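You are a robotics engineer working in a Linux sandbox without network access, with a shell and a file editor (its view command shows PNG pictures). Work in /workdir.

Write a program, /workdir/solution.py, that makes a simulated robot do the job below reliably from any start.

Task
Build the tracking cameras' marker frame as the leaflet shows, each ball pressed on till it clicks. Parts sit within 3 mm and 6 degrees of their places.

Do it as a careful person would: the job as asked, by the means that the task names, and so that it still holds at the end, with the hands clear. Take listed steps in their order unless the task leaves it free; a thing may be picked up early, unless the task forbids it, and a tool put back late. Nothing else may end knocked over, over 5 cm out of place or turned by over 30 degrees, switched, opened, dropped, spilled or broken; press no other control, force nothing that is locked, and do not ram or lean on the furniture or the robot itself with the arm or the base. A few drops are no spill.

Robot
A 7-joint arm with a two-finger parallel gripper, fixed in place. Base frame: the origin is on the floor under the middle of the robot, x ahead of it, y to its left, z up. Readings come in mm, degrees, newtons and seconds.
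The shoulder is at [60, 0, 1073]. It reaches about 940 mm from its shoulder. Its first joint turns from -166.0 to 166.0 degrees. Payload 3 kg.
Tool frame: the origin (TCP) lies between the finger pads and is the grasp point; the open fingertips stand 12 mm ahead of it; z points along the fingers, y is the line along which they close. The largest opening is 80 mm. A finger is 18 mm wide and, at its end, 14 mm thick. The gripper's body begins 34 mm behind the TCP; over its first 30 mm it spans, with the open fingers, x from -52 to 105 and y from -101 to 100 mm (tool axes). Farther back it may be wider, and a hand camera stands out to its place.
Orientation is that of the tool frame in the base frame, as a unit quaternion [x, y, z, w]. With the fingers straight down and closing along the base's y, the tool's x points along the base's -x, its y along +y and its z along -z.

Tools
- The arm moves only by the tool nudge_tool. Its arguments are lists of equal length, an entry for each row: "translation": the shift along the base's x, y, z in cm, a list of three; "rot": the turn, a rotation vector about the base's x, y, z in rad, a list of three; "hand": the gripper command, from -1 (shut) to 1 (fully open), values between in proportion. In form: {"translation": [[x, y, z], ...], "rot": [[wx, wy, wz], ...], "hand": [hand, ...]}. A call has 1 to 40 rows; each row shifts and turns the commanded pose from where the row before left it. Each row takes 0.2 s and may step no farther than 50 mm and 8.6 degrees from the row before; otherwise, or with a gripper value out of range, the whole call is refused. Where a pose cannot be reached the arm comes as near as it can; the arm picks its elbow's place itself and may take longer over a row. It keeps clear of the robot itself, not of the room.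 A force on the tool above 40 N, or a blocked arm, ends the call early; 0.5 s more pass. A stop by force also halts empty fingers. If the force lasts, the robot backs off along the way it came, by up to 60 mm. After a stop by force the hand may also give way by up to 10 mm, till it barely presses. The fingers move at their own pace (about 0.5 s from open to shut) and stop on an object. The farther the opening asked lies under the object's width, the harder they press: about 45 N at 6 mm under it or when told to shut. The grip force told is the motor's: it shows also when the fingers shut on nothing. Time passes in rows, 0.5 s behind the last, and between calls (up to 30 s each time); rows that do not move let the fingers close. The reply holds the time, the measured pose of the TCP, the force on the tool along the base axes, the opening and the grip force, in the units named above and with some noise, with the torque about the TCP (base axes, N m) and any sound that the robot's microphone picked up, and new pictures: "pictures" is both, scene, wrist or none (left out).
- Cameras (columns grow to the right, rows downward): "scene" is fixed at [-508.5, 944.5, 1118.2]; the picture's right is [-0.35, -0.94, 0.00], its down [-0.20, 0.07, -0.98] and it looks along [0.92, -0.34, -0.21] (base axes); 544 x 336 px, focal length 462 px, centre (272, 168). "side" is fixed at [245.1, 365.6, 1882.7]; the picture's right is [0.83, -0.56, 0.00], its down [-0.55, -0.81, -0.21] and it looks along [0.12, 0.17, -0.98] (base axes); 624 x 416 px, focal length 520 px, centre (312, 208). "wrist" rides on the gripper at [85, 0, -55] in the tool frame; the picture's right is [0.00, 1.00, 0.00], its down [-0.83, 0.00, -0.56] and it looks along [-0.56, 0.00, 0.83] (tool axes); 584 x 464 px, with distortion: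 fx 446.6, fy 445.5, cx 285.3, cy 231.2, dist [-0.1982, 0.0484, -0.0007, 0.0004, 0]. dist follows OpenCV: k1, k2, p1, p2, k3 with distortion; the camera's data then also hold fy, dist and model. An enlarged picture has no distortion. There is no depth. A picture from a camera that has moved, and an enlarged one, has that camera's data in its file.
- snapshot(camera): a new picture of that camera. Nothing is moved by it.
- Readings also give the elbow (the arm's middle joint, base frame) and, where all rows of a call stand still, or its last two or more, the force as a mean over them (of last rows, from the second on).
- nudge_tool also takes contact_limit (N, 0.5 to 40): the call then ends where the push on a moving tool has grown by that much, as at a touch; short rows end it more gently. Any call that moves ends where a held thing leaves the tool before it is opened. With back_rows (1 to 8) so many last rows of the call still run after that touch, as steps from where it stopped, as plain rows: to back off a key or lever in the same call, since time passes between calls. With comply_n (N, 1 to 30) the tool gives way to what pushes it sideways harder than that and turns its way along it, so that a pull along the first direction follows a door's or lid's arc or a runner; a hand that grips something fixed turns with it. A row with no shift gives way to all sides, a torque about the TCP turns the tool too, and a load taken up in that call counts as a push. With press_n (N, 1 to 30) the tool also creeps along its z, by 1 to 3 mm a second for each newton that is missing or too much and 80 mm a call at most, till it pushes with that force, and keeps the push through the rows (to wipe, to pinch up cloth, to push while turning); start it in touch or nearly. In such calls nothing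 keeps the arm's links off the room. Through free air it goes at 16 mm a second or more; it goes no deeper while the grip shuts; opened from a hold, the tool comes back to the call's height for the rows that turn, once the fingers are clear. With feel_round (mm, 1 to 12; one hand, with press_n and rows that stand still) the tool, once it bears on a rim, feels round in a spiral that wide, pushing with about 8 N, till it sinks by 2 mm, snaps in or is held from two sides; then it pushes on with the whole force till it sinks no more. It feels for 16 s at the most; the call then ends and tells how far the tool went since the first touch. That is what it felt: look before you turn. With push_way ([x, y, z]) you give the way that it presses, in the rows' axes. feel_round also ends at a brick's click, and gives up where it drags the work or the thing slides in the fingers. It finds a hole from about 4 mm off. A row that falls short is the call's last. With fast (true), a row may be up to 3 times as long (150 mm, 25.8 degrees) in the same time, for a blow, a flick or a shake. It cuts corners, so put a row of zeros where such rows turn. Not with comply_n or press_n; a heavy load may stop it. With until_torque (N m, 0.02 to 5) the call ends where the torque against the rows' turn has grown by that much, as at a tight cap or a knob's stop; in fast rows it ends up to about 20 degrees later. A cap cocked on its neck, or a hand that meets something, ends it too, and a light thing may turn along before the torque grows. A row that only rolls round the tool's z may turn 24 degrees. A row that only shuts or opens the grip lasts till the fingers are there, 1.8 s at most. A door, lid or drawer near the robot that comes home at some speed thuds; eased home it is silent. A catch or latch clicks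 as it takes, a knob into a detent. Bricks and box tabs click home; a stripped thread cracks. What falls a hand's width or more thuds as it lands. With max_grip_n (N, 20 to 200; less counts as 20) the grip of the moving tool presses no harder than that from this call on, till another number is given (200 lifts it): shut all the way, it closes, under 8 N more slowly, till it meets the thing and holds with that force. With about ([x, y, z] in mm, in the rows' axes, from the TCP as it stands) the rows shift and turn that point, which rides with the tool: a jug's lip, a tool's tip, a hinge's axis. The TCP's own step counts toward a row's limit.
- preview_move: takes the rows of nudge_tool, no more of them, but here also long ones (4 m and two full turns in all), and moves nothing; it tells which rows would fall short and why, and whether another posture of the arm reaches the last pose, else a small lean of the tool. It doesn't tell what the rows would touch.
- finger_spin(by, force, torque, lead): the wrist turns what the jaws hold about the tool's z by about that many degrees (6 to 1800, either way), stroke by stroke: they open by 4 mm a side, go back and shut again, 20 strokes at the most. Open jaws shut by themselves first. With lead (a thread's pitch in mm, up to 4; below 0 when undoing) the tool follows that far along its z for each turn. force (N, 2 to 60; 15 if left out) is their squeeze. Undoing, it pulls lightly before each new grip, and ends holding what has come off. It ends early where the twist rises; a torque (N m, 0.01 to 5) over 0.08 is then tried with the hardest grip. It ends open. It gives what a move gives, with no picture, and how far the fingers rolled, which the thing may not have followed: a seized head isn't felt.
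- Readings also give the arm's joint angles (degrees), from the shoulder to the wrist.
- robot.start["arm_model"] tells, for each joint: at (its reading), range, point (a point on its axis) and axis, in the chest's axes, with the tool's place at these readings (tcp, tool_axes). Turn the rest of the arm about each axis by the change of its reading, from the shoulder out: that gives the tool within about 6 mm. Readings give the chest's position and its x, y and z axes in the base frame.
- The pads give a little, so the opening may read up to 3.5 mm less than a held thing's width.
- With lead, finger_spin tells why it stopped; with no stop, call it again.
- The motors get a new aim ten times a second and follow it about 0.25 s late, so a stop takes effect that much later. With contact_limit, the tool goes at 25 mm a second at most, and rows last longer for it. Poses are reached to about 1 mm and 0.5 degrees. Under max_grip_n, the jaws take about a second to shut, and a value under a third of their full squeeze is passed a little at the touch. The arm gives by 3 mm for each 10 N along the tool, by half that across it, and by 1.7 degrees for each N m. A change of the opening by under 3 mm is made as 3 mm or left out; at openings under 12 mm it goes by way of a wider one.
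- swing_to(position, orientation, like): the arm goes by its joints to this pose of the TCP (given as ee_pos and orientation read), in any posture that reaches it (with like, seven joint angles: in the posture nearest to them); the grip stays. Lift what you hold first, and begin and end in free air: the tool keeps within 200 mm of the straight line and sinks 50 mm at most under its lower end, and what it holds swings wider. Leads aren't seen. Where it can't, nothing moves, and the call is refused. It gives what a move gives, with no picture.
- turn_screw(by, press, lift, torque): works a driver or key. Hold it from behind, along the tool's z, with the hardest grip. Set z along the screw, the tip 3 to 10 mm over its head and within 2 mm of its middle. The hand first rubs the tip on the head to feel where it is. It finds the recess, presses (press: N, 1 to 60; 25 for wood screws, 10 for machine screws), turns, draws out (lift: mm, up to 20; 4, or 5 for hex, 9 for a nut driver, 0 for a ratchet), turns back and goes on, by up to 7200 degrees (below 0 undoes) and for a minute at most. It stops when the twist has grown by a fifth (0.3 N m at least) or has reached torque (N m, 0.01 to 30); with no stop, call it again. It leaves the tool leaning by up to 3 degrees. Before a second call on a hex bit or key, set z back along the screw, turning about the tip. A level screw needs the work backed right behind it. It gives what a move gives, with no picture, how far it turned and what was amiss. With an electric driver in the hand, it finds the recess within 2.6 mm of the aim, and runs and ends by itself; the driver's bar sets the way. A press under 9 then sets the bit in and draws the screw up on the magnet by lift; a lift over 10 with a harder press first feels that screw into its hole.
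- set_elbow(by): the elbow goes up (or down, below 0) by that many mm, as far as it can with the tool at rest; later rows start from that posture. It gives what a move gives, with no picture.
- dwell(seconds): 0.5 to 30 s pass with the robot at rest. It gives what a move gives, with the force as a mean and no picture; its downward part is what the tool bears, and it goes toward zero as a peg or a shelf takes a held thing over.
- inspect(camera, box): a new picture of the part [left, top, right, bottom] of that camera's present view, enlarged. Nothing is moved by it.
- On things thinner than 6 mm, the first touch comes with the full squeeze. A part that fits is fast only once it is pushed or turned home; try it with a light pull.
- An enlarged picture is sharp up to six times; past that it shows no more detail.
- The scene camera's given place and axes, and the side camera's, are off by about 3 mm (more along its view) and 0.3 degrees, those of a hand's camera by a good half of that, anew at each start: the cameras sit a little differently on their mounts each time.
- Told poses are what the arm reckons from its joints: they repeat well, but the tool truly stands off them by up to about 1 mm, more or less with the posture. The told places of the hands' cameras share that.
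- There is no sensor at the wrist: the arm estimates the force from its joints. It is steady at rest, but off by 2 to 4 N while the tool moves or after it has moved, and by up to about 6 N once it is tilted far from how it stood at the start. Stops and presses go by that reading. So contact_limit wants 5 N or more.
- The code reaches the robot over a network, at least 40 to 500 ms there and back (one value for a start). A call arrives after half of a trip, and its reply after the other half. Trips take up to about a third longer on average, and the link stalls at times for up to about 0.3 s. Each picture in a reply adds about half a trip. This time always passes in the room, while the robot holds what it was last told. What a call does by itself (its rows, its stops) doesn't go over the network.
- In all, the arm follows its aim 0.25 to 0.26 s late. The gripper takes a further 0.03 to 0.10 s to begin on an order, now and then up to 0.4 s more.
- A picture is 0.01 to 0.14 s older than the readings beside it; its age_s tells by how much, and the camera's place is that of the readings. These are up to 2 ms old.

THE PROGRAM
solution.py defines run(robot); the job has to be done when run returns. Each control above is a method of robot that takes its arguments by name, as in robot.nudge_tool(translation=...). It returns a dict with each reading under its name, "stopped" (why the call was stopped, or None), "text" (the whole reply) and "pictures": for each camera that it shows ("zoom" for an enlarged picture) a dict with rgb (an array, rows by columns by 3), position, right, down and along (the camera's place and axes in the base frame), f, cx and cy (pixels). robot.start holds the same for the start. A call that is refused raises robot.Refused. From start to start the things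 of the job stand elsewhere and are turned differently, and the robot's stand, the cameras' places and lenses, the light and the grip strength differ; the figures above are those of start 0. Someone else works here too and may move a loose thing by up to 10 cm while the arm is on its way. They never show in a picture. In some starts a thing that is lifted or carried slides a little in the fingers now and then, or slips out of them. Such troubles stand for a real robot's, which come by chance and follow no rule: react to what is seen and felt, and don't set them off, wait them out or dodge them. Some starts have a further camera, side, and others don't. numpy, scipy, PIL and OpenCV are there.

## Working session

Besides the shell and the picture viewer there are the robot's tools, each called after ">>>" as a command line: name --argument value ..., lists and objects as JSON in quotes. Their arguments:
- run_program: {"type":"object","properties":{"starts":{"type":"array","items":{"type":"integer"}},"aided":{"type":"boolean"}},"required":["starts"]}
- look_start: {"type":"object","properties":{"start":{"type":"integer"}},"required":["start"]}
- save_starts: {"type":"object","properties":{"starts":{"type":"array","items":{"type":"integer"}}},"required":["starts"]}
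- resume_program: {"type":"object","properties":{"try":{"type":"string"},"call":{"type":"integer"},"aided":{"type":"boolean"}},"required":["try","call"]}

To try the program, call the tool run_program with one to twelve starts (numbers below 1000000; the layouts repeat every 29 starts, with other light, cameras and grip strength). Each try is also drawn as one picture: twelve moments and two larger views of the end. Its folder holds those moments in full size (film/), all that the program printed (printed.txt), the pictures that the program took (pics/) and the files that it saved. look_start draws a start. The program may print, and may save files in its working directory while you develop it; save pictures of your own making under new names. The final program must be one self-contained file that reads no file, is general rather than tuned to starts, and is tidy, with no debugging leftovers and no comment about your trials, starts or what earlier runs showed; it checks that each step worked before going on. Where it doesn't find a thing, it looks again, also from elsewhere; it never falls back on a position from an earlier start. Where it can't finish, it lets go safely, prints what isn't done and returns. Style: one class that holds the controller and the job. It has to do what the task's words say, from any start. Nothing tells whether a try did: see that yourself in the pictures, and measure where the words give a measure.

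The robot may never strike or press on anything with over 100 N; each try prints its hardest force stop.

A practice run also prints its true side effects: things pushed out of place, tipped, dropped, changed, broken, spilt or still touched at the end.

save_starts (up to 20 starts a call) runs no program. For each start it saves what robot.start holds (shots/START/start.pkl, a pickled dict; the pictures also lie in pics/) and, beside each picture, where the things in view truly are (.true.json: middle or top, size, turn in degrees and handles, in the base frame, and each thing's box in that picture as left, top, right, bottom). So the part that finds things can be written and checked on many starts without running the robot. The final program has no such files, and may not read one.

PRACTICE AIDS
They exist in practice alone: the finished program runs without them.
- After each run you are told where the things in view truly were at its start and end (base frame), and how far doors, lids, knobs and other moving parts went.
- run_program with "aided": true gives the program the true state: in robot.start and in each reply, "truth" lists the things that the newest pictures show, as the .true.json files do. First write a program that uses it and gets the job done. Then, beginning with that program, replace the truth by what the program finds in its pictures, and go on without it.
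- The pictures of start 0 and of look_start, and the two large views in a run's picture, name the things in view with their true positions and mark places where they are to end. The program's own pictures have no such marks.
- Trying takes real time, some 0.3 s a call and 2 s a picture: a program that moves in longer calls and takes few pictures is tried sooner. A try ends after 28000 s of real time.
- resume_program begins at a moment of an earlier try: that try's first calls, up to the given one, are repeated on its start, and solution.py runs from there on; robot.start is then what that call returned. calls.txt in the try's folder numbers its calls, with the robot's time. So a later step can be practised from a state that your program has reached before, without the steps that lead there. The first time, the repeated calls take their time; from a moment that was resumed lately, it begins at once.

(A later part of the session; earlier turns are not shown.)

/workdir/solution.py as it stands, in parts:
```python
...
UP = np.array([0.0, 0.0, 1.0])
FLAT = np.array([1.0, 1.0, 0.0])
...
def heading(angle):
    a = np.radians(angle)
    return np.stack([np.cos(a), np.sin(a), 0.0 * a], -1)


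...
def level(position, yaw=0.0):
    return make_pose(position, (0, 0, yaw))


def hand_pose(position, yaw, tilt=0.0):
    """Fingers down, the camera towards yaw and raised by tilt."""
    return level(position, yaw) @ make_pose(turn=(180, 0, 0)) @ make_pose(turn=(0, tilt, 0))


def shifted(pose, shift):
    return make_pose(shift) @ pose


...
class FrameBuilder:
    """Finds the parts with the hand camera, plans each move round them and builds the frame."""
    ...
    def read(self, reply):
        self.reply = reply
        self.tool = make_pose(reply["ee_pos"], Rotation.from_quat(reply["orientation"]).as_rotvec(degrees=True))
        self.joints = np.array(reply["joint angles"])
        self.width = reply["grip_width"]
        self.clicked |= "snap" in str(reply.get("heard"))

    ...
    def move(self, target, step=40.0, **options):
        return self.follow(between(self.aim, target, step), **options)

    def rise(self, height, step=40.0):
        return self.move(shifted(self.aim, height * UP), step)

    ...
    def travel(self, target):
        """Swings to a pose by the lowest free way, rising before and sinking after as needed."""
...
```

View /workdir/tmp/a.png

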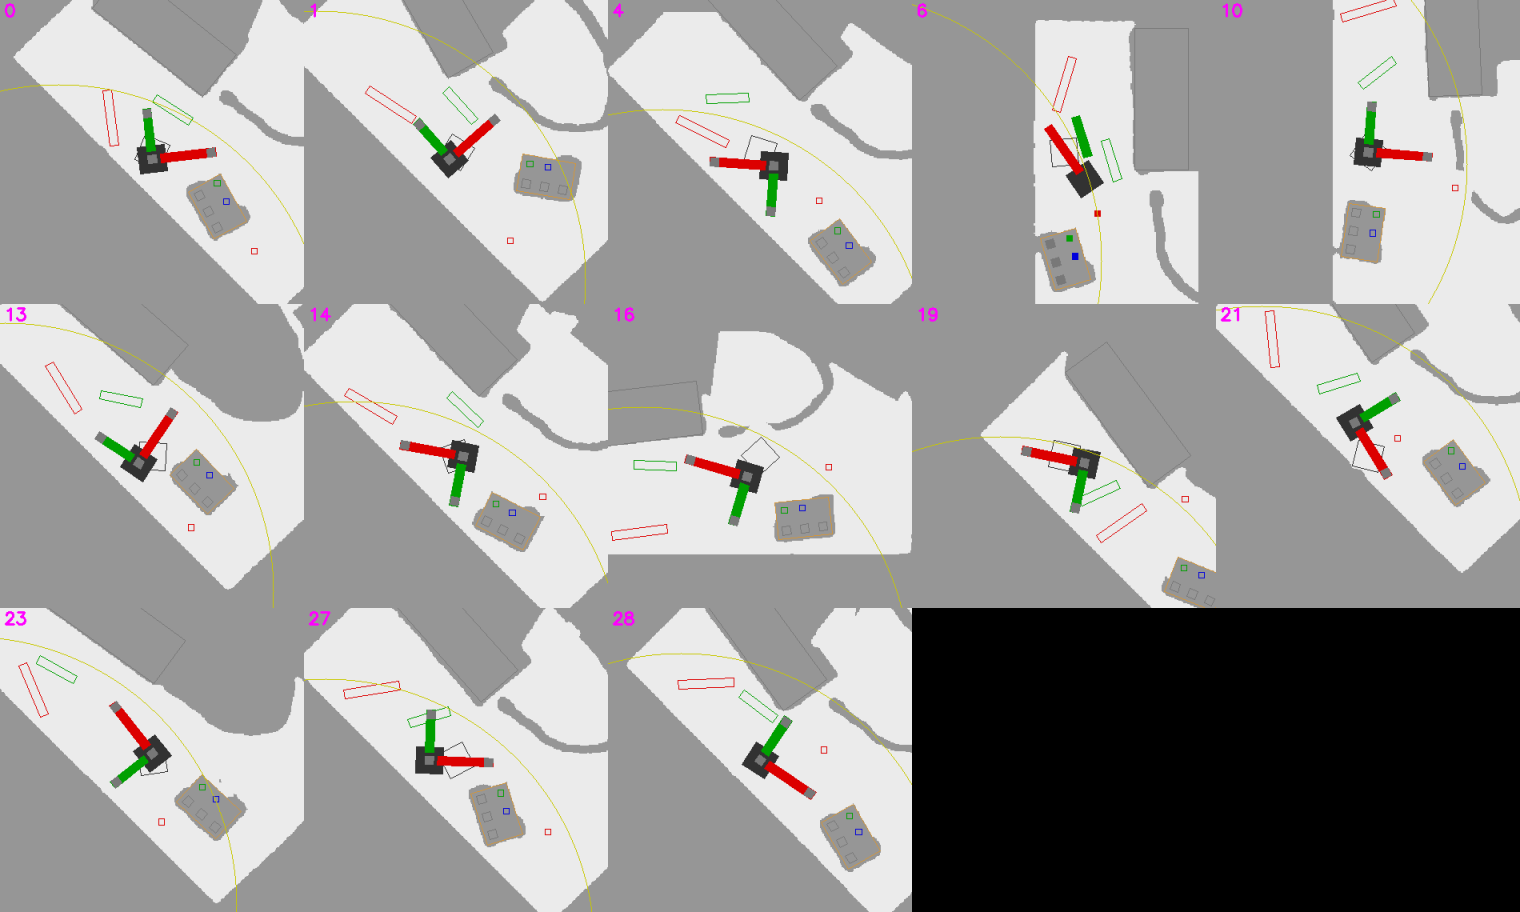

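>>> run_program --starts '[1]' --aided true

```text
start 1: the program ran to its end; ended at 405 s after 299 calls; force stops 0; side effects: none; picture: runs/014_start1/film.png
truly, at the start (base frame, mm): corner block middle [473.0, 378.0, 784.0], turned 56.0 degrees; red arm middle [279.0, 519.0, 784.0], turned 147.0 degrees; green arm middle [485.0, 516.0, 784.0], turned -48.0 degrees; green post middle [689.0, 343.0, 823.0], turned -10.0 degrees; blue post middle [743.0, 334.0, 838.0], turned -10.0 degrees; red post middle [633.0, 116.0, 805.0], turned 73.0 degrees; marker ball middle [787.0, 265.0, 811.0], turned -10.0 degrees; marker ball middle [733.0, 275.0, 811.0], turned -10.0 degrees; marker ball middle [679.0, 284.0, 811.0], turned -10.0 degrees; marker holder middle [738.0, 304.0, 788.0], turned -10.0 degrees
truly, at the end (base frame, mm): corner block middle [454.0, 360.0, 784.0], turned 44.0 degrees; red arm middle [531.0, 434.0, 784.0], turned 44.0 degrees; green arm middle [393.0, 422.0, 784.0], turned 134.0 degrees; green post middle [359.0, 457.0, 821.0], turned 104.0 degrees; blue post middle [453.0, 360.0, 836.0], turned 119.0 degrees; red post middle [622.0, 419.0, 805.0], turned -168.0 degrees; marker ball middle [787.0, 265.0, 811.0], turned -10.0 degrees; marker ball middle [733.0, 275.0, 811.0], turned -10.0 degrees; marker ball middle [679.0, 284.0, 811.0], turned -10.0 degrees
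.    0.  ] sup 1.00 tcp [-0.11  0.42 42.  ] 
[368 p63]    loc red arm 1 d [0.97 0.08 0.1 ] 0.09 sup 1.00 z 0.10
[370 p64]    grip red post d [-0.02  0.01 -0.  ] [ 0. -0.  0.] sup 1.00 tcp [-0.09  0.41 42.  ] 
[370 p64]    loc red arm 2 d [ 0.   -0.2  -0.16] -0.00 sup 1.00 z -0.06
Setback: the red post cannot be seen between the fingers.
[375 p65] PARK ('red post',) cost 0.2 cpu 0.7 grip [ 0.  0. 42.] tilt 10 [580.62 481.48] -136 -> [620.62 421.48] -136
[377 p66]    grip red post d [-0.    0.01 -0.  ] [ 0. -0. -0.] sup 1.00 tcp [-0.09  0.4  42.  ] 
[385 p66]    sink 6.8/12.0 lag 1.3 F [0.9, 1.3, 2.6] drift [-0.1  0.3] from [ 0.16  1.81 -0.4 ] [ 0.06 -0.05  0.06]
[402 p66]    STOP None None [0.7, 0.8, 0.8] [ -1.38  -0.4  -23.9 ] ['out of reach, approached as far as the arm can: row 1 (row 1: the arm is stretched; short by 24.0 mm and 0.0 degrees)']
Setback: there is no free way for the hand.
Traceback (most recent call last):
  File "solution.py", line 1333, in build
    self.survey()
    ~~~~~~~~~~~^^
  File "solution.py", line 929, in survey
    self.travel(hand_pose(self.shoulder + radius * heading(bearing) + 225 * UP, bearing + 180, tilt))
    ~~~~~~~~~~~^^^^^^^^^^^^^^^^^^^^^^^^^^^^^^^^^^^^^^^^^^^^^^^^^^^^^^^^^^^^^^^^^^^^^^^^^^^^^^^^^^^^^^
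  File "solution.py", line 841, in travel
    raise RuntimeError("there is no free way for the hand")
RuntimeError: there is no free way for the hand

During handling of the above exception, another exception occurred:

Traceback (most recent call last):
  File "solution.py", line 1414, in run
    try: FrameBuilder(robot).build()
         ~~~~~~~~~~~~~~~~~~~~~~~~~^^
  File "solution.py", line 1343, in build
    self.back_off()
    ~~~~~~~~~~~~~^^
  File "solution.py", line 1322, in back_off
    self.set_opening(max(self.opening, self.width + 15))
    ~~~~~~~~~~~~~~~~^^^^^^^^^^^^^^^^^^^^^^^^^^^^^^^^^^^^
  File "solution.py", line 808, in set_opening
    self.read(self.robot.nudge_tool(translation=[[0, 0, 0]] * 3, rot=[[0, 0, 0]] * 3,
              ~~~~~~~~~~~~~~~~~~~~~^^^^^^^^^^^^^^^^^^^^^^^^^^^^^^^^^^^^^^^^^^^^^^^^^^
Refused: 1.37 is not a number from -1 to 1

cpu 65
```

```bash
cd /workdir; wc -l src/*; cut -c1-220 runs/014_start1/printed.txt | head -120; ls runs/014_start1; ls runs/014_start1/pics | tail -5
```

```text
  156 src/a_head.py
  202 src/b_vision.py
  188 src/c_survey.py
  109 src/d_kin.py
   95 src/e_parts.py
  601 src/f_job.py
 1351 total
[9 p3]    swing True [ 505.26  268.49 1297.9 ] [ 31.1    4.91   0.    76.65  -0.   110.44   0.  ] [ 39.9   4.7  -9.5  77.1   0.8 110.1  -0.5]
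[17 p7]    swing True [ 364.91 -421.33 1297.9 ] [-54.1    4.91   0.    76.65  -0.   110.44   0.  ] [-43.7   4.9 -11.1  76.9   0.8 110.1  -0.6]
[17 p8] SURVEY cpu 16.1 table 770.8 {'leaflet': [346, 783, 771], 'holder': [742, 306, 771], 'block': [474, 380, 771], 'red arm': [350, 475, 771], 'green arm': [446, 565, 771], 'blue post': [748, 335, 777], 'green post': 
[38 p9]    loc block 1 d [-2.83  0.63  0.09] -0.12 sup 0.50 z 0.07
[42 p10]    loc block 1 d [ 1.62 -2.86  0.12] -0.03 sup 0.53 z 0.20
[45 p11]    loc block 1 d [-0.27  1.73  0.1 ] 0.03 sup 0.49 z 0.30
[51 p12]    loc block 1 d [-3.26 -0.52  0.14] -0.03 sup 0.53 z 0.44
[58 p13]    loc block 1 d [1.33 0.16 0.13] 0.01 sup 0.50 z 0.57
[63 p14]    loc block 1 d [3.4  3.1  0.35] 0.37 sup 0.68 z 0.92
[63 p14] CALIB table 775.00 sup 0.93 mount [ 0.43 -0.74 -0.59] [-0.02  0.02  0.01]
[80 p22] SURVEY cpu 3.8 table 775.0 {'leaflet': [346, 779, 775], 'holder': [740, 305, 775], 'block': [473, 379, 775], 'red arm': [347, 474, 775], 'green arm': [443, 564, 775], 'blue post': [745, 335, 781], 'green post': 
[80 p22] SITE () cost 3.8 cpu 13.2 grip [25.46 25.46 15.  ] tilt 0 [473.02 379.16] 56 -> [453.02 359.16] 41
[80 p22] TAKE ('block',) cost 3.8 cpu 0.0 grip [25.46 25.46 15.  ] tilt 0 [473.02 379.16] 56 -> [453.02 359.16] 41
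[103 p23]    loc block 1 d [-1.54 -0.56 -0.07] -0.04 sup 0.91 z -0.13
[107 p24]    loc block 2 d [ 0.09 -0.13 -0.04] 0.00 sup 0.99 z -0.17
[110 p24]    width 46.0 F [1.4, 1.2, 0.7] q [ 45  32   0 120   0  28 -56]
[123 p25]    loc block 1 d [ 0.51 -0.54  1.  ] 2.16 sup 0.91 z -0.06
[123 p25] TAKE ('red arm',) cost 0.2 cpu 0.0 grip [54.  0. 16.] tilt 10 [347.41 473.78] 147 -> [470.87 375.88] 44
[127 p26]    loc red arm 1 d [-1.01  0.26  0.01] 0.05 sup 0.99 z -0.01
Setback: the red arm is not where it was.
[152 p35] SURVEY cpu 5.1 table 775.0 {'leaflet': [347, 781, 775], 'holder': [740, 306, 775], 'block': [454, 360, 775], 'red arm': [281, 425, 775], 'green arm': [444, 563, 775], 'blue post': [746, 335, 781], 'green post':
[152 p35] SITE () cost 3.6 cpu 13.4 grip [25.46 25.46 15.  ] tilt 0 [454.45 359.82] 44 -> [454.45 359.82] 44
[152 p35] TAKE ('red arm',) cost 0.2 cpu 0.0 grip [54.  0. 16.] tilt 10 [281.37 425.01] 133 -> [471.95 376.67] 44
[177 p36]    loc red arm 1 d [-0.94  0.16 -0.05] -0.06 sup 0.99 z -0.07
[182 p37]    loc red arm 2 d [-0.1  -0.15 -0.02] -0.03 sup 1.00 z -0.09
[184 p37]    width 25.7 F [0.8, -0.8, 0.0] q [ 68  24   1 132 -20  29 -45]
[189 p38]    grip red arm d [ 0.05  0.39 -0.  ] [-0.   -0.    0.12] sup 1.00 tcp [53.54 -0.49 16.59] 
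[189 p38]    loc block 1 d [-1.07  0.75  0.21] 0.01 sup 0.89 z 0.09
[190 p39]    grip red arm d [-0.04  0.01  0.  ] [-0.   -0.   -0.02] sup 1.00 tcp [53.58 -0.47 16.59] 
[190 p39]    loc block 2 d [-0.23  0.12 -0.15] -0.08 sup 0.85 z -0.06
[192 p40]    grip red arm d [0.   0.01 0.  ] [-0.   -0.   -0.01] sup 1.00 tcp [53.58 -0.47 16.59] 
[192 p40]    loc block 3 d [ 0.1  -0.26  0.12] -0.03 sup 0.84 z 0.05
[201 p40]    sink 6.5/6.0 lag -0.4 F [1.6, -0.5, -0.7] drift [-0.4 -0.2] from [ 0.52 -0.07  0.34] [-0.42  0.03  0.14]
[209 p40]    sink 15.8/18.9 lag 3.8 F [-2.2, -1.7, 9.0] drift [0.6 0.5]
[209 p40]    home True over -0.0 [-2.2, -1.7, 9.0] None
[214 p41]    loc red arm 1 d [ 0.6  -0.09  0.03] -0.08 sup 1.00 z 0.04
[214 p41] TAKE ('green arm',) cost 0.4 cpu 0.0 grip [66.  0. 16.] tilt 10 [443.61 562.96] -48 -> [436.35 376.95] 134
[217 p42]    loc green arm 1 d [ 0.01 -0.38 -0.18] -0.11 sup 0.96 z -0.21
[221 p43]    loc green arm 2 d [-0.56  0.06 -0.11] -0.02 sup 0.83 z -0.31
[224 p43]    width 25.7 F [-0.4, 0.1, 0.5] q [49 43  0 98 16 38 84]
[232 p44]    grip green arm d [-0.04  1.03  0.  ] [ 0.   -0.    0.05] sup 0.96 tcp [65.95 -0.42 16.12] 
[232 p44]    loc block 1 d [ 0.58 -0.69 -0.08] 0.22 sup 0.82 z -0.02
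[234 p45]    grip green arm d [-0.01  0.    0.  ] [ 0.   -0.    0.04] sup 0.99 tcp [65.97 -0.47 16.12] 
[234 p45]    loc block 2 d [-0.22  0.23 -0.04] -0.06 sup 0.92 z -0.06
[235 p46]    grip green arm d [-0.04  0.    0.  ] [-0.   -0.   -0.01] sup 1.00 tcp [66.01 -0.46 16.12] 
[235 p46]    loc block 3 d [-0.03 -0.28 -0.11] -0.00 sup 0.93 z -0.18
[243 p46]    sink 2.7/6.0 lag 2.7 F [0.3, -1.2, 6.2] drift [-0.1  0.1] from [-1.01 -0.37  0.53] [ 0.04 -0.01  0.21]
[245 p47]    grip green arm d [-0.01 -0.01 -0.  ] [-0.    0.   -0.02] sup 1.00 tcp [66.02 -0.43 16.12] 
[245 p47]    loc block 4 d [ 0.11 -0.04  0.27] 0.02 sup 0.93 z 0.10
[255 p47]    sink 7.2/6.0 lag -0.1 F [-1.2, -0.3, -0.8] drift [0.5 0.2] from [-0.28  0.45 -0.04] [ 0.04 -0.01  0.16]
[263 p47]    sink 14.8/17.8 lag 3.1 F [-0.8, -2.9, 9.3] drift [-0.1  0. ]
[263 p47]    home True over -0.5 [-0.8, -2.9, 9.3] None
[268 p48]    loc green arm 1 d [ 0.96 -0.58 -0.09] 0.07 sup 0.98 z -0.39
[268 p48] TAKE ('blue post',) cost 0.1 cpu 0.0 grip [ 0.  0. 97.] tilt 10 [746.42 335.09] -10 -> [454.02 359.2 ] 119
[272 p49]    loc blue post 1 d [-3.03 -1.58 -0.11] -0.00 sup 1.00 z 5.89
[276 p50]    loc blue post 2 d [-0.23  0.04 -0.52] -0.00 sup 0.95 z 5.37
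[278 p50]    width 16.4 F [0.6, -0.3, 2.0] q [  25   47    3   80  -11   46 -136]
[290 p51]    grip blue post d [ 0.16 -0.13 -0.  ] [ 0.06 -0.    0.  ] sup 0.85 tcp [ 0.01  0.79 97.04] 
[290 p51]    loc block 1 d [ 0.08  0.57 -0.09] -0.06 sup 0.88 z 0.01
[291 p52]    grip blue post d [-0.05 -0.03  0.  ] [-0.05 -0.   -0.  ] sup 0.88 tcp [ 0.06  0.73 97.04] 
[291 p52]    loc block 2 d [-0.07  0.19 -0.05] 0.02 sup 0.87 z -0.04
[293 p53]    grip blue post d [-0.03  0.02  0.  ] [-0.05 -0.    0.  ] sup 1.00 tcp [ 0.11  0.63 97.04] 
[293 p53]    loc block 3 d [ 0.04 -0.07 -0.15] -0.00 sup 0.87 z -0.19
[303 p53]    sink 7.2/6.0 lag -0.4 F [-0.9, 0.0, 0.6] drift [-0.2  0.1] from [ 0.02 -0.16 -0.25] [0.07 0.11 0.14]
[309 p53]    sink 10.6/13.6 lag 3.0 F [-1.3, -1.3, 7.6] drift [0.7 0.2]
[309 p53]    home True over -0.0 [-1.3, -1.3, 7.6] None
[314 p54]    loc blue post 1 d [-0.54  0.55 -0.05] 0.00 sup 0.93 z 3.73
[314 p54] TAKE ('green post',) cost 0.0 cpu 0.0 grip [ 0.  0. 67.] tilt 10 [691.09 344.68] 110 -> [359.34 457.24] -136
[316 p55]    loc green post 1 d [-0.16  2.1  -0.03] 0.00 sup 0.82 z 5.98
[320 p56]    loc green post 2 d [-0.42 -0.01 -0.9 ] 0.00 sup 0.84 z 5.08
[323 p56]    width 16.1 F [0.5, -0.2, 0.6] q [27 44  0 86 13 48 88]
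[328 p57]    grip green post d [-0.33 -0.31  0.  ] [-0.04  0.    0.  ] sup 0.97 tcp [ 0.72  0.48 67.53] 
[328 p57]    loc green arm 1 d [ 0.27 -0.39  0.23] 0.17 sup 0.85 z 0.17
[330 p58]    grip green post d [0.07 0.01 0.  ] [-0.01 -0.    0.  ] sup 0.97 tcp [ 0.65  0.46 67.53] 
[330 p58]    loc green arm 2 d [-0.11  0.03  0.19] -0.10 sup 0.80 z 0.36
[331 p59]    grip green post d [ 0.07  0.05 -0.  ] [ 0.02 -0.    0.  ] sup 1.00 tcp [ 0.58  0.44 67.53] 
[331 p59]    loc green arm 3 d [-0.07  0.23 -0.03] 0.00 sup 0.83 z 0.33
[340 p59]    sink 6.4/6.0 lag -0.2 F [2.7, -0.2, 0.0] drift [0.1 0. ] from [ 0.26 -0.49  0.27] [-0.14 -0.2  -0.06]
[347 p59]    sink 12.3/14.9 lag 3.5 F [0.1, -2.2, 7.2] drift [-0.2  0.3]
[347 p59]    home True over -0.4 [0.1, -2.2, 7.2] None
[351 p60]    loc green post 1 d [ 0.57  0.47 -0.05] 0.00 sup 0.98 z 3.13
[351 p60] TAKE ('red post',) cost 0.1 cpu 0.0 grip [ 0.  0. 42.] tilt 10 [634.88 115.94] 105 -> [580.38 481.5 ] -136
[355 p61]    loc red post 1 d [ 0.56  1.78 -0.15] 0.00 sup 0.99 z -0.16
[359 p62]    loc red post 2 d [-0.66 -0.11 -1.04] 0.00 sup 0.94 z -1.20
[362 p62]    width 16.1 F [1.0, 0.0, 1.0] q [  9  30   1 118  17  34  71]
[368 p63]    grip red post d [-0.33 -0.44 -0.  ] [-0.01  0.    0.  ] sup 1.00 tcp [-0.11  0.42 42.  ] 
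[368 p63]    loc red arm 1 d [0.97 0.08 0.1 ] 0.09 sup 1.00 z 0.10
[370 p64]    grip red post d [-0.02  0.01 -0.  ] [ 0. -0.  0.] sup 1.00 tcp [-0.09  0.41 42.  ] 
[370 p64]    loc red arm 2 d [ 0.   -0.2  -0.16] -0.00 sup 1.00 z -0.06
Setback: the red post cannot be seen between the fingers.
[375 p65] PARK ('red post',) cost 0.2 cpu 0.7 grip [ 0.  0. 42.] tilt 10 [580.62 481.48] -136 -> [620.62 421.48] -136
[377 p66]    grip red post d [-0.    0.01 -0.  ] [ 0. -0. -0.] sup 1.00 tcp [-0.09  0.4  42.  ] 
[385 p66]    sink 6.8/12.0 lag 1.3 F [0.9, 1.3, 2.6] drift [-0.1  0.3] from [ 0.16  1.81 -0.4 ] [ 0.06 -0.05  0.06]
[402 p66]    STOP None None [0.7, 0.8, 0.8] [ -1.38  -0.4  -23.9 ] ['out of reach, approached as far as the arm can: row 1 (row 1: the arm is stretched; short by 24.0 mm and 0.0 degrees)']
Setback: there is no free way for the hand.
Traceback (most recent call last):
  File "solution.py", line 1333, in build
    self.survey()
    ~~~~~~~~~~~^^
  File "solution.py", line 929, in survey
    self.travel(hand_pose(self.shoulder + radius * heading(bearing) + 225 * UP, bearing + 180, tilt))
    ~~~~~~~~~~~^^^^^^^^^^^^^^^^^^^^^^^^^^^^^^^^^^^^^^^^^^^^^^^^^^^^^^^^^^^^^^^^^^^^^^^^^^^^^^^^^^^^^^
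  File "solution.py", line 841, in travel
    raise RuntimeError("there is no free way for the hand")
RuntimeError: there is no free way for the hand

During handling of the above exception, another exception occurred:

Traceback (most recent call last):
  File "solution.py", line 1414, in run
    try: FrameBuilder(robot).build()
         ~~~~~~~~~~~~~~~~~~~~~~~~~^^
  File "solution.py", line 1343, in build
    self.back_off()
    ~~~~~~~~~~~~~^^
  File "solution.py", line 1322, in back_off
    self.set_opening(max(self.opening, self.width + 15))
    ~~~~~~~~~~~~~~~~^^^^^^^^^^^^^^^^^^^^^^^^^^^^^^^^^^^^
  File "solution.py", line 808, in set_opening
    self.read(self.robot.nudge_tool(translation=[[0, 0, 0]] * 3, rot=[[0, 0, 0]] * 3,
calls.txt
film
film.png
log.pkl
pics
printed.txt
solution.py
294_wrist.png
296_wrist.json
296_wrist.png
301_wrist.json
301_wrist.png
```

```bash
cd /workdir; cat > dev/e8.py <<'E'
np.set_printoptions(precision=1,suppress=True,linewidth=220)
def run(robot):
    s=FrameBuilder(robot)
    def seq(tag,steps,**k):
        out=[]
        for d in steps:
            s.move(shifted(s.aim,d),**k);out.append((s.tool-s.aim)[:3,3]@F)
        out=np.array(out);print(tag);[print('   ',n,out[:,i]) for i,n in enumerate('rtz')]
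    for r,yaw in((600,200),(720,120)):
        b=50;s.travel(hand_pose(s.shoulder*FLAT+r*heading(b)+1010*UP,b+yaw,10));F=level((0,0,0),b)[:3,:3]
        s.rise(-20);seq('rest',[(0,0,0)]*6)
        seq('down1.2',[-1.2*UP]*14)
        seq('down0.4',[-0.4*UP]*14)
        seq('down3',[-3*UP]*8)
        seq('tang0.2',[0.2*F[:,1]]*8+[-0.2*F[:,1]]*8)
        seq('rad0.2',[0.2*F[:,0]]*8+[-0.2*F[:,0]]*8)
        seq('down1.2+t',[-1.2*UP+0.3*F[:,1]]*6+[-1.2*UP-0.3*F[:,1]]*6)
        seq('down1.2+r',[-1.2*UP+0.3*F[:,0]]*6+[-1.2*UP-0.3*F[:,0]]*6)
        o=[]
        for k in range(6): s.read(robot.dwell(seconds=1.5));o.append((s.tool-s.aim)[:3,3]@F)
        print('dwell',np.array(o).T)
E
cat src/[a-f]_*.py dev/e8.py > solution.py
```

```text
(no output)
```

>>> run_program --starts '[1]' --aided true

```text
start 1: the program ran to its end; ended at 199 s after 212 calls; force stops 0; side effects: marker frame leaflet is still touched; picture: runs/015_start1/film.png
truly, at the start (base frame, mm): corner block middle [473.0, 378.0, 784.0], turned 56.0 degrees; red arm middle [279.0, 519.0, 784.0], turned 147.0 degrees; green arm middle [485.0, 516.0, 784.0], turned -48.0 degrees; green post middle [689.0, 343.0, 823.0], turned -10.0 degrees; blue post middle [743.0, 334.0, 838.0], turned -10.0 degrees; red post middle [633.0, 116.0, 805.0], turned 73.0 degrees; marker ball middle [787.0, 265.0, 811.0], turned -10.0 degrees; marker ball middle [733.0, 275.0, 811.0], turned -10.0 degrees; marker ball middle [679.0, 284.0, 811.0], turned -10.0 degrees; marker holder middle [738.0, 304.0, 788.0], turned -10.0 degrees
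truly, at the end (base frame, mm): corner block middle [473.0, 378.0, 784.0], turned 56.0 degrees; red arm middle [279.0, 519.0, 784.0], turned 147.0 degrees; green arm middle [485.0, 516.0, 784.0], turned -48.0 degrees; green post middle [689.0, 343.0, 823.0], turned -10.0 degrees; blue post middle [743.0, 334.0, 838.0], turned -10.0 degrees; red post middle [633.0, 116.0, 805.0], turned 73.0 degrees; marker ball middle [787.0, 265.0, 811.0], turned -10.0 degrees; marker ball middle [733.0, 275.0, 811.0], turned -10.0 degrees; marker ball middle [679.0, 284.0, 811.0], turned -10.0 degrees; charging plug middle [594.0, 577.0, 778.0], turned 141.0 degrees; leaflet middle [435.0, 828.0, 907.0], turned -60.0 degrees; black charging lead middle [828.0, 604.0, 777.0]; marker holder middle [738.0, 304.0, 788.0], turned -10.0 degrees; charging plug middle [752.0, 905.0, 778.0], turned 130.0 degrees
0.4  0.6 -0.3 -0.1  0.1  0.3  0.5 -0. ]
    t [ 0.6  0.6  0.6  0.   0.4  0.3  0.8  0.7  0.7  0.7  0.3  0.3  0.3  0.3  0.3 -0.2]
    z [-0.4 -0.4 -0.4 -0.1  0.1  0.1  0.1  0.2  0.2  0.2  0.1  0.1  0.1  0.1  0.1  0.2]
down1.2+t
    r [-0.1 -0.1 -0.   0.   0.1  0.   0.   0.7  0.7  0.   0.2 -0.1]
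    t [-0.4  0.1 -0.2 -0.3 -0.8  0.   0.3 -0.2  0.1 -0.1  0.7  0.1]
    z [0.3 0.2 0.1 0.2 0.3 0.2 0.3 0.4 0.7 0.4 0.3 0.3]
down1.2+r
    r [-0.3 -0.4 -0.1 -0.6 -0.4 -0.6 -0.5 -0.2  0.2  0.4  0.2  0.6]
    t [-0.   0.   0.4  0.1 -0.1 -0.2 -0.1  0.   0.  -0.2 -0.4 -0.2]
    z [ 0.1  0.  -0.2  0.  -0.3  0.2  0.4  0.1  0.3  0.4  0.4  0.5]
dwell [[ 0.6  0.6  0.6  0.6  0.6  0.6]
 [-0.2 -0.2 -0.2 -0.2 -0.2 -0.2]
 [ 0.7  0.7  0.7  0.7  0.7  0.7]]
rest
    r [0.1 0.2 0.1 0.1 0.1 0.2]
    t [0.4 0.3 0.4 0.4 0.2 0.3]
    z [0.5 0.5 0.5 0.5 0.5 0.5]
down1.2
    r [0.3 0.3 0.3 0.2 0.4 0.3 0.3 0.2 0.4 0.4 0.3 0.5 0.5 0.5]
    t [ 0.3  0.2  0.   0.2  0.1 -0.1  0.2  0.  -0.1 -0.1  0.   0.3  0.1  0.1]
    z [0.5 0.1 0.1 0.4 0.2 0.1 0.6 0.2 0.3 0.1 0.1 0.5 0.2 0.5]
down0.4
    r [0.5 0.5 0.5 0.3 0.2 0.5 0.5 0.5 0.3 0.2 0.2 0.2 0.2 0.4]
    t [ 0.1  0.1  0.1 -0.1 -0.2 -0.  -0.  -0.   0.2  0.2  0.1  0.1  0.1 -0.1]
    z [-0.3  0.1  0.6 -0.1  0.4 -0.2  0.3  0.7  0.   0.5 -0.1  0.3  0.7  0. ]
down3
    r [0.5 0.4 0.5 0.6 0.6 0.6 0.6 0.5]
    t [-0.   0.1 -0.  -0.  -0.3 -0.  -0.  -0.2]
    z [-0.4  0.4  0.  -0.5  0.4 -0.4  0.1 -0.5]
tang0.2
    r [ 0.2  0.1  0.1  0.1  0.1 -0.5 -0.5 -0.6 -0.6 -0.5 -0.6 -0.2 -0.1 -0.1 -0.1 -0.1]
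    t [ 0.2  0.1 -0.1 -0.3 -0.5  0.3  0.1 -0.2  0.   0.3  0.4 -0.2  0.1  0.3  0.5  0.7]
    z [-0.2 -0.2 -0.2 -0.2 -0.2 -0.2 -0.3 -0.3 -0.3 -0.3 -0.3 -0.5 -0.3 -0.3 -0.4 -0.4]
rad0.2
    r [ 0.3  0.1 -0.1  0.8  0.4  0.2  0.  -0.2  0.   0.2  0.4  0.6  0.8  0.1  0.3  0.5]
    t [-0.  -0.  -0.   0.2  0.3  0.3  0.3  0.3  0.3  0.3  0.3  0.3  0.3 -0.2 -0.2 -0.2]
    z [-0.4 -0.4 -0.4 -0.1 -0.3 -0.3 -0.3 -0.3 -0.3 -0.3 -0.3 -0.3 -0.3 -0.3 -0.3 -0.3]
down1.2+t
    r [-0.  -0.1  0.  -0.  -0.1  0.2  0.2  0.2  0.4  0.2  0.5  0.5]
    t [ 0.5  0.1 -0.2 -0.4  0.1 -0.4  0.   0.3  0.4 -0.  -0.   0.1]
    z [-0.1  0.1  0.3  0.3  0.5  0.6  0.4  0.3  0.4  0.7  0.4  0.4]
down1.2+r
    r [-0.1 -0.2 -0.5 -0.1 -0.3 -0.2  0.   0.4  0.2  0.8  0.4  0.9]
    t [-0.1 -0.2 -0.2  0.3  0.1  0.2 -0.  -0.4  0.4 -0.  -0.2 -0.3]
    z [ 0.4  0.6 -0.4 -0.6 -0.2 -0.1  0.   0.3 -0.1  0.6  0.1  0.4]
dwell [[ 0.9  0.9  0.9  0.9  0.9  0.9]
 [-0.3 -0.3 -0.3 -0.3 -0.3 -0.3]
 [ 0.3  0.4  0.4  0.4  0.4  0.4]]
```

```bash
cd /workdir; cat runs/015_start1/printed.txt
```

```text
rest
    r [0.1 0.1 0.1 0.1 0.1 0.1]
    t [0.4 0.4 0.4 0.4 0.4 0.4]
    z [0.2 0.3 0.3 0.3 0.3 0.3]
down1.2
    r [0.1 0.2 0.2 0.3 0.  0.1 0.1 0.1 0.2 0.1 0.4 0.2 0.3 0.2]
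    t [0.2 0.3 0.3 0.4 0.2 0.4 0.2 0.3 0.4 0.4 0.6 0.2 0.4 0.3]
    z [ 0.5  0.5  0.6 -0.3  0.   0.1  0.2  0.1  0.4  0.5 -0.3 -0.2 -0.1  0.1]
down0.4
    r [ 0.2  0.3  0.2 -0.1  0.   0.   0.2  0.3  0.2  0.1  0.2 -0.  -0.   0.3]
    t [0.3 0.4 0.4 0.5 0.5 0.5 0.3 0.2 0.5 0.6 0.5 0.5 0.5 0.5]
    z [ 0.6 -0.1  0.4 -0.6 -0.1  0.3 -0.2  0.3 -0.5  0.   0.4 -0.2  0.3 -0.4]
down3
    r [-0.1  0.1  0.1  0.2  0.2  0.3  0.1 -0.6]
    t [0.4 0.4 0.6 0.4 0.5 0.4 0.6 0. ]
    z [ 0.3 -0.1 -0.4  0.3 -0.2  0.3  0.3 -0.2]
tang0.2
    r [-0.6  0.3  0.4  0.4 -0.1 -0.1 -0.1 -0.1 -0.1 -0.1 -0.1 -0.1  0.3  0.3  0.3  0.3]
    t [-0.2  0.2 -0.  -0.2  0.6  0.3  0.1 -0.1  0.1  0.3  0.5  0.7 -0.   0.2  0.4  0.6]
    z [-0.1  0.1  0.1  0.1  0.   0.   0.   0.   0.   0.   0.   0.  -0.3 -0.4 -0.4 -0.4]
rad0.2
    r [ 0.1 -0.1 -0.3 -0.1 -0.2 -0.5  0.4  0.2  0.4  0.6 -0.3 -0.1  0.1  0.3  0.5 -0. ]
    t [ 0.6  0.6  0.6  0.   0.4  0.3  0.8  0.7  0.7  0.7  0.3  0.3  0.3  0.3  0.3 -0.2]
    z [-0.4 -0.4 -0.4 -0.1  0.1  0.1  0.1  0.2  0.2  0.2  0.1  0.1  0.1  0.1  0.1  0.2]
down1.2+t
    r [-0.1 -0.1 -0.   0.   0.1  0.   0.   0.7  0.7  0.   0.2 -0.1]
    t [-0.4  0.1 -0.2 -0.3 -0.8  0.   0.3 -0.2  0.1 -0.1  0.7  0.1]
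    z [0.3 0.2 0.1 0.2 0.3 0.2 0.3 0.4 0.7 0.4 0.3 0.3]
down1.2+r
    r [-0.3 -0.4 -0.1 -0.6 -0.4 -0.6 -0.5 -0.2  0.2  0.4  0.2  0.6]
    t [-0.   0.   0.4  0.1 -0.1 -0.2 -0.1  0.   0.  -0.2 -0.4 -0.2]
    z [ 0.1  0.  -0.2  0.  -0.3  0.2  0.4  0.1  0.3  0.4  0.4  0.5]
dwell [[ 0.6  0.6  0.6  0.6  0.6  0.6]
 [-0.2 -0.2 -0.2 -0.2 -0.2 -0.2]
 [ 0.7  0.7  0.7  0.7  0.7  0.7]]
rest
    r [0.1 0.2 0.1 0.1 0.1 0.2]
    t [0.4 0.3 0.4 0.4 0.2 0.3]
    z [0.5 0.5 0.5 0.5 0.5 0.5]
down1.2
    r [0.3 0.3 0.3 0.2 0.4 0.3 0.3 0.2 0.4 0.4 0.3 0.5 0.5 0.5]
    t [ 0.3  0.2  0.   0.2  0.1 -0.1  0.2  0.  -0.1 -0.1  0.   0.3  0.1  0.1]
    z [0.5 0.1 0.1 0.4 0.2 0.1 0.6 0.2 0.3 0.1 0.1 0.5 0.2 0.5]
down0.4
    r [0.5 0.5 0.5 0.3 0.2 0.5 0.5 0.5 0.3 0.2 0.2 0.2 0.2 0.4]
    t [ 0.1  0.1  0.1 -0.1 -0.2 -0.  -0.  -0.   0.2  0.2  0.1  0.1  0.1 -0.1]
    z [-0.3  0.1  0.6 -0.1  0.4 -0.2  0.3  0.7  0.   0.5 -0.1  0.3  0.7  0. ]
down3
    r [0.5 0.4 0.5 0.6 0.6 0.6 0.6 0.5]
    t [-0.   0.1 -0.  -0.  -0.3 -0.  -0.  -0.2]
    z [-0.4  0.4  0.  -0.5  0.4 -0.4  0.1 -0.5]
tang0.2
    r [ 0.2  0.1  0.1  0.1  0.1 -0.5 -0.5 -0.6 -0.6 -0.5 -0.6 -0.2 -0.1 -0.1 -0.1 -0.1]
    t [ 0.2  0.1 -0.1 -0.3 -0.5  0.3  0.1 -0.2  0.   0.3  0.4 -0.2  0.1  0.3  0.5  0.7]
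    z [-0.2 -0.2 -0.2 -0.2 -0.2 -0.2 -0.3 -0.3 -0.3 -0.3 -0.3 -0.5 -0.3 -0.3 -0.4 -0.4]
rad0.2
    r [ 0.3  0.1 -0.1  0.8  0.4  0.2  0.  -0.2  0.   0.2  0.4  0.6  0.8  0.1  0.3  0.5]
    t [-0.  -0.  -0.   0.2  0.3  0.3  0.3  0.3  0.3  0.3  0.3  0.3  0.3 -0.2 -0.2 -0.2]
    z [-0.4 -0.4 -0.4 -0.1 -0.3 -0.3 -0.3 -0.3 -0.3 -0.3 -0.3 -0.3 -0.3 -0.3 -0.3 -0.3]
down1.2+t
    r [-0.  -0.1  0.  -0.  -0.1  0.2  0.2  0.2  0.4  0.2  0.5  0.5]
    t [ 0.5  0.1 -0.2 -0.4  0.1 -0.4  0.   0.3  0.4 -0.  -0.   0.1]
    z [-0.1  0.1  0.3  0.3  0.5  0.6  0.4  0.3  0.4  0.7  0.4  0.4]
down1.2+r
    r [-0.1 -0.2 -0.5 -0.1 -0.3 -0.2  0.   0.4  0.2  0.8  0.4  0.9]
    t [-0.1 -0.2 -0.2  0.3  0.1  0.2 -0.  -0.4  0.4 -0.  -0.2 -0.3]
    z [ 0.4  0.6 -0.4 -0.6 -0.2 -0.1  0.   0.3 -0.1  0.6  0.1  0.4]
dwell [[ 0.9  0.9  0.9  0.9  0.9  0.9]
 [-0.3 -0.3 -0.3 -0.3 -0.3 -0.3]
 [ 0.3  0.4  0.4  0.4  0.4  0.4]]
```

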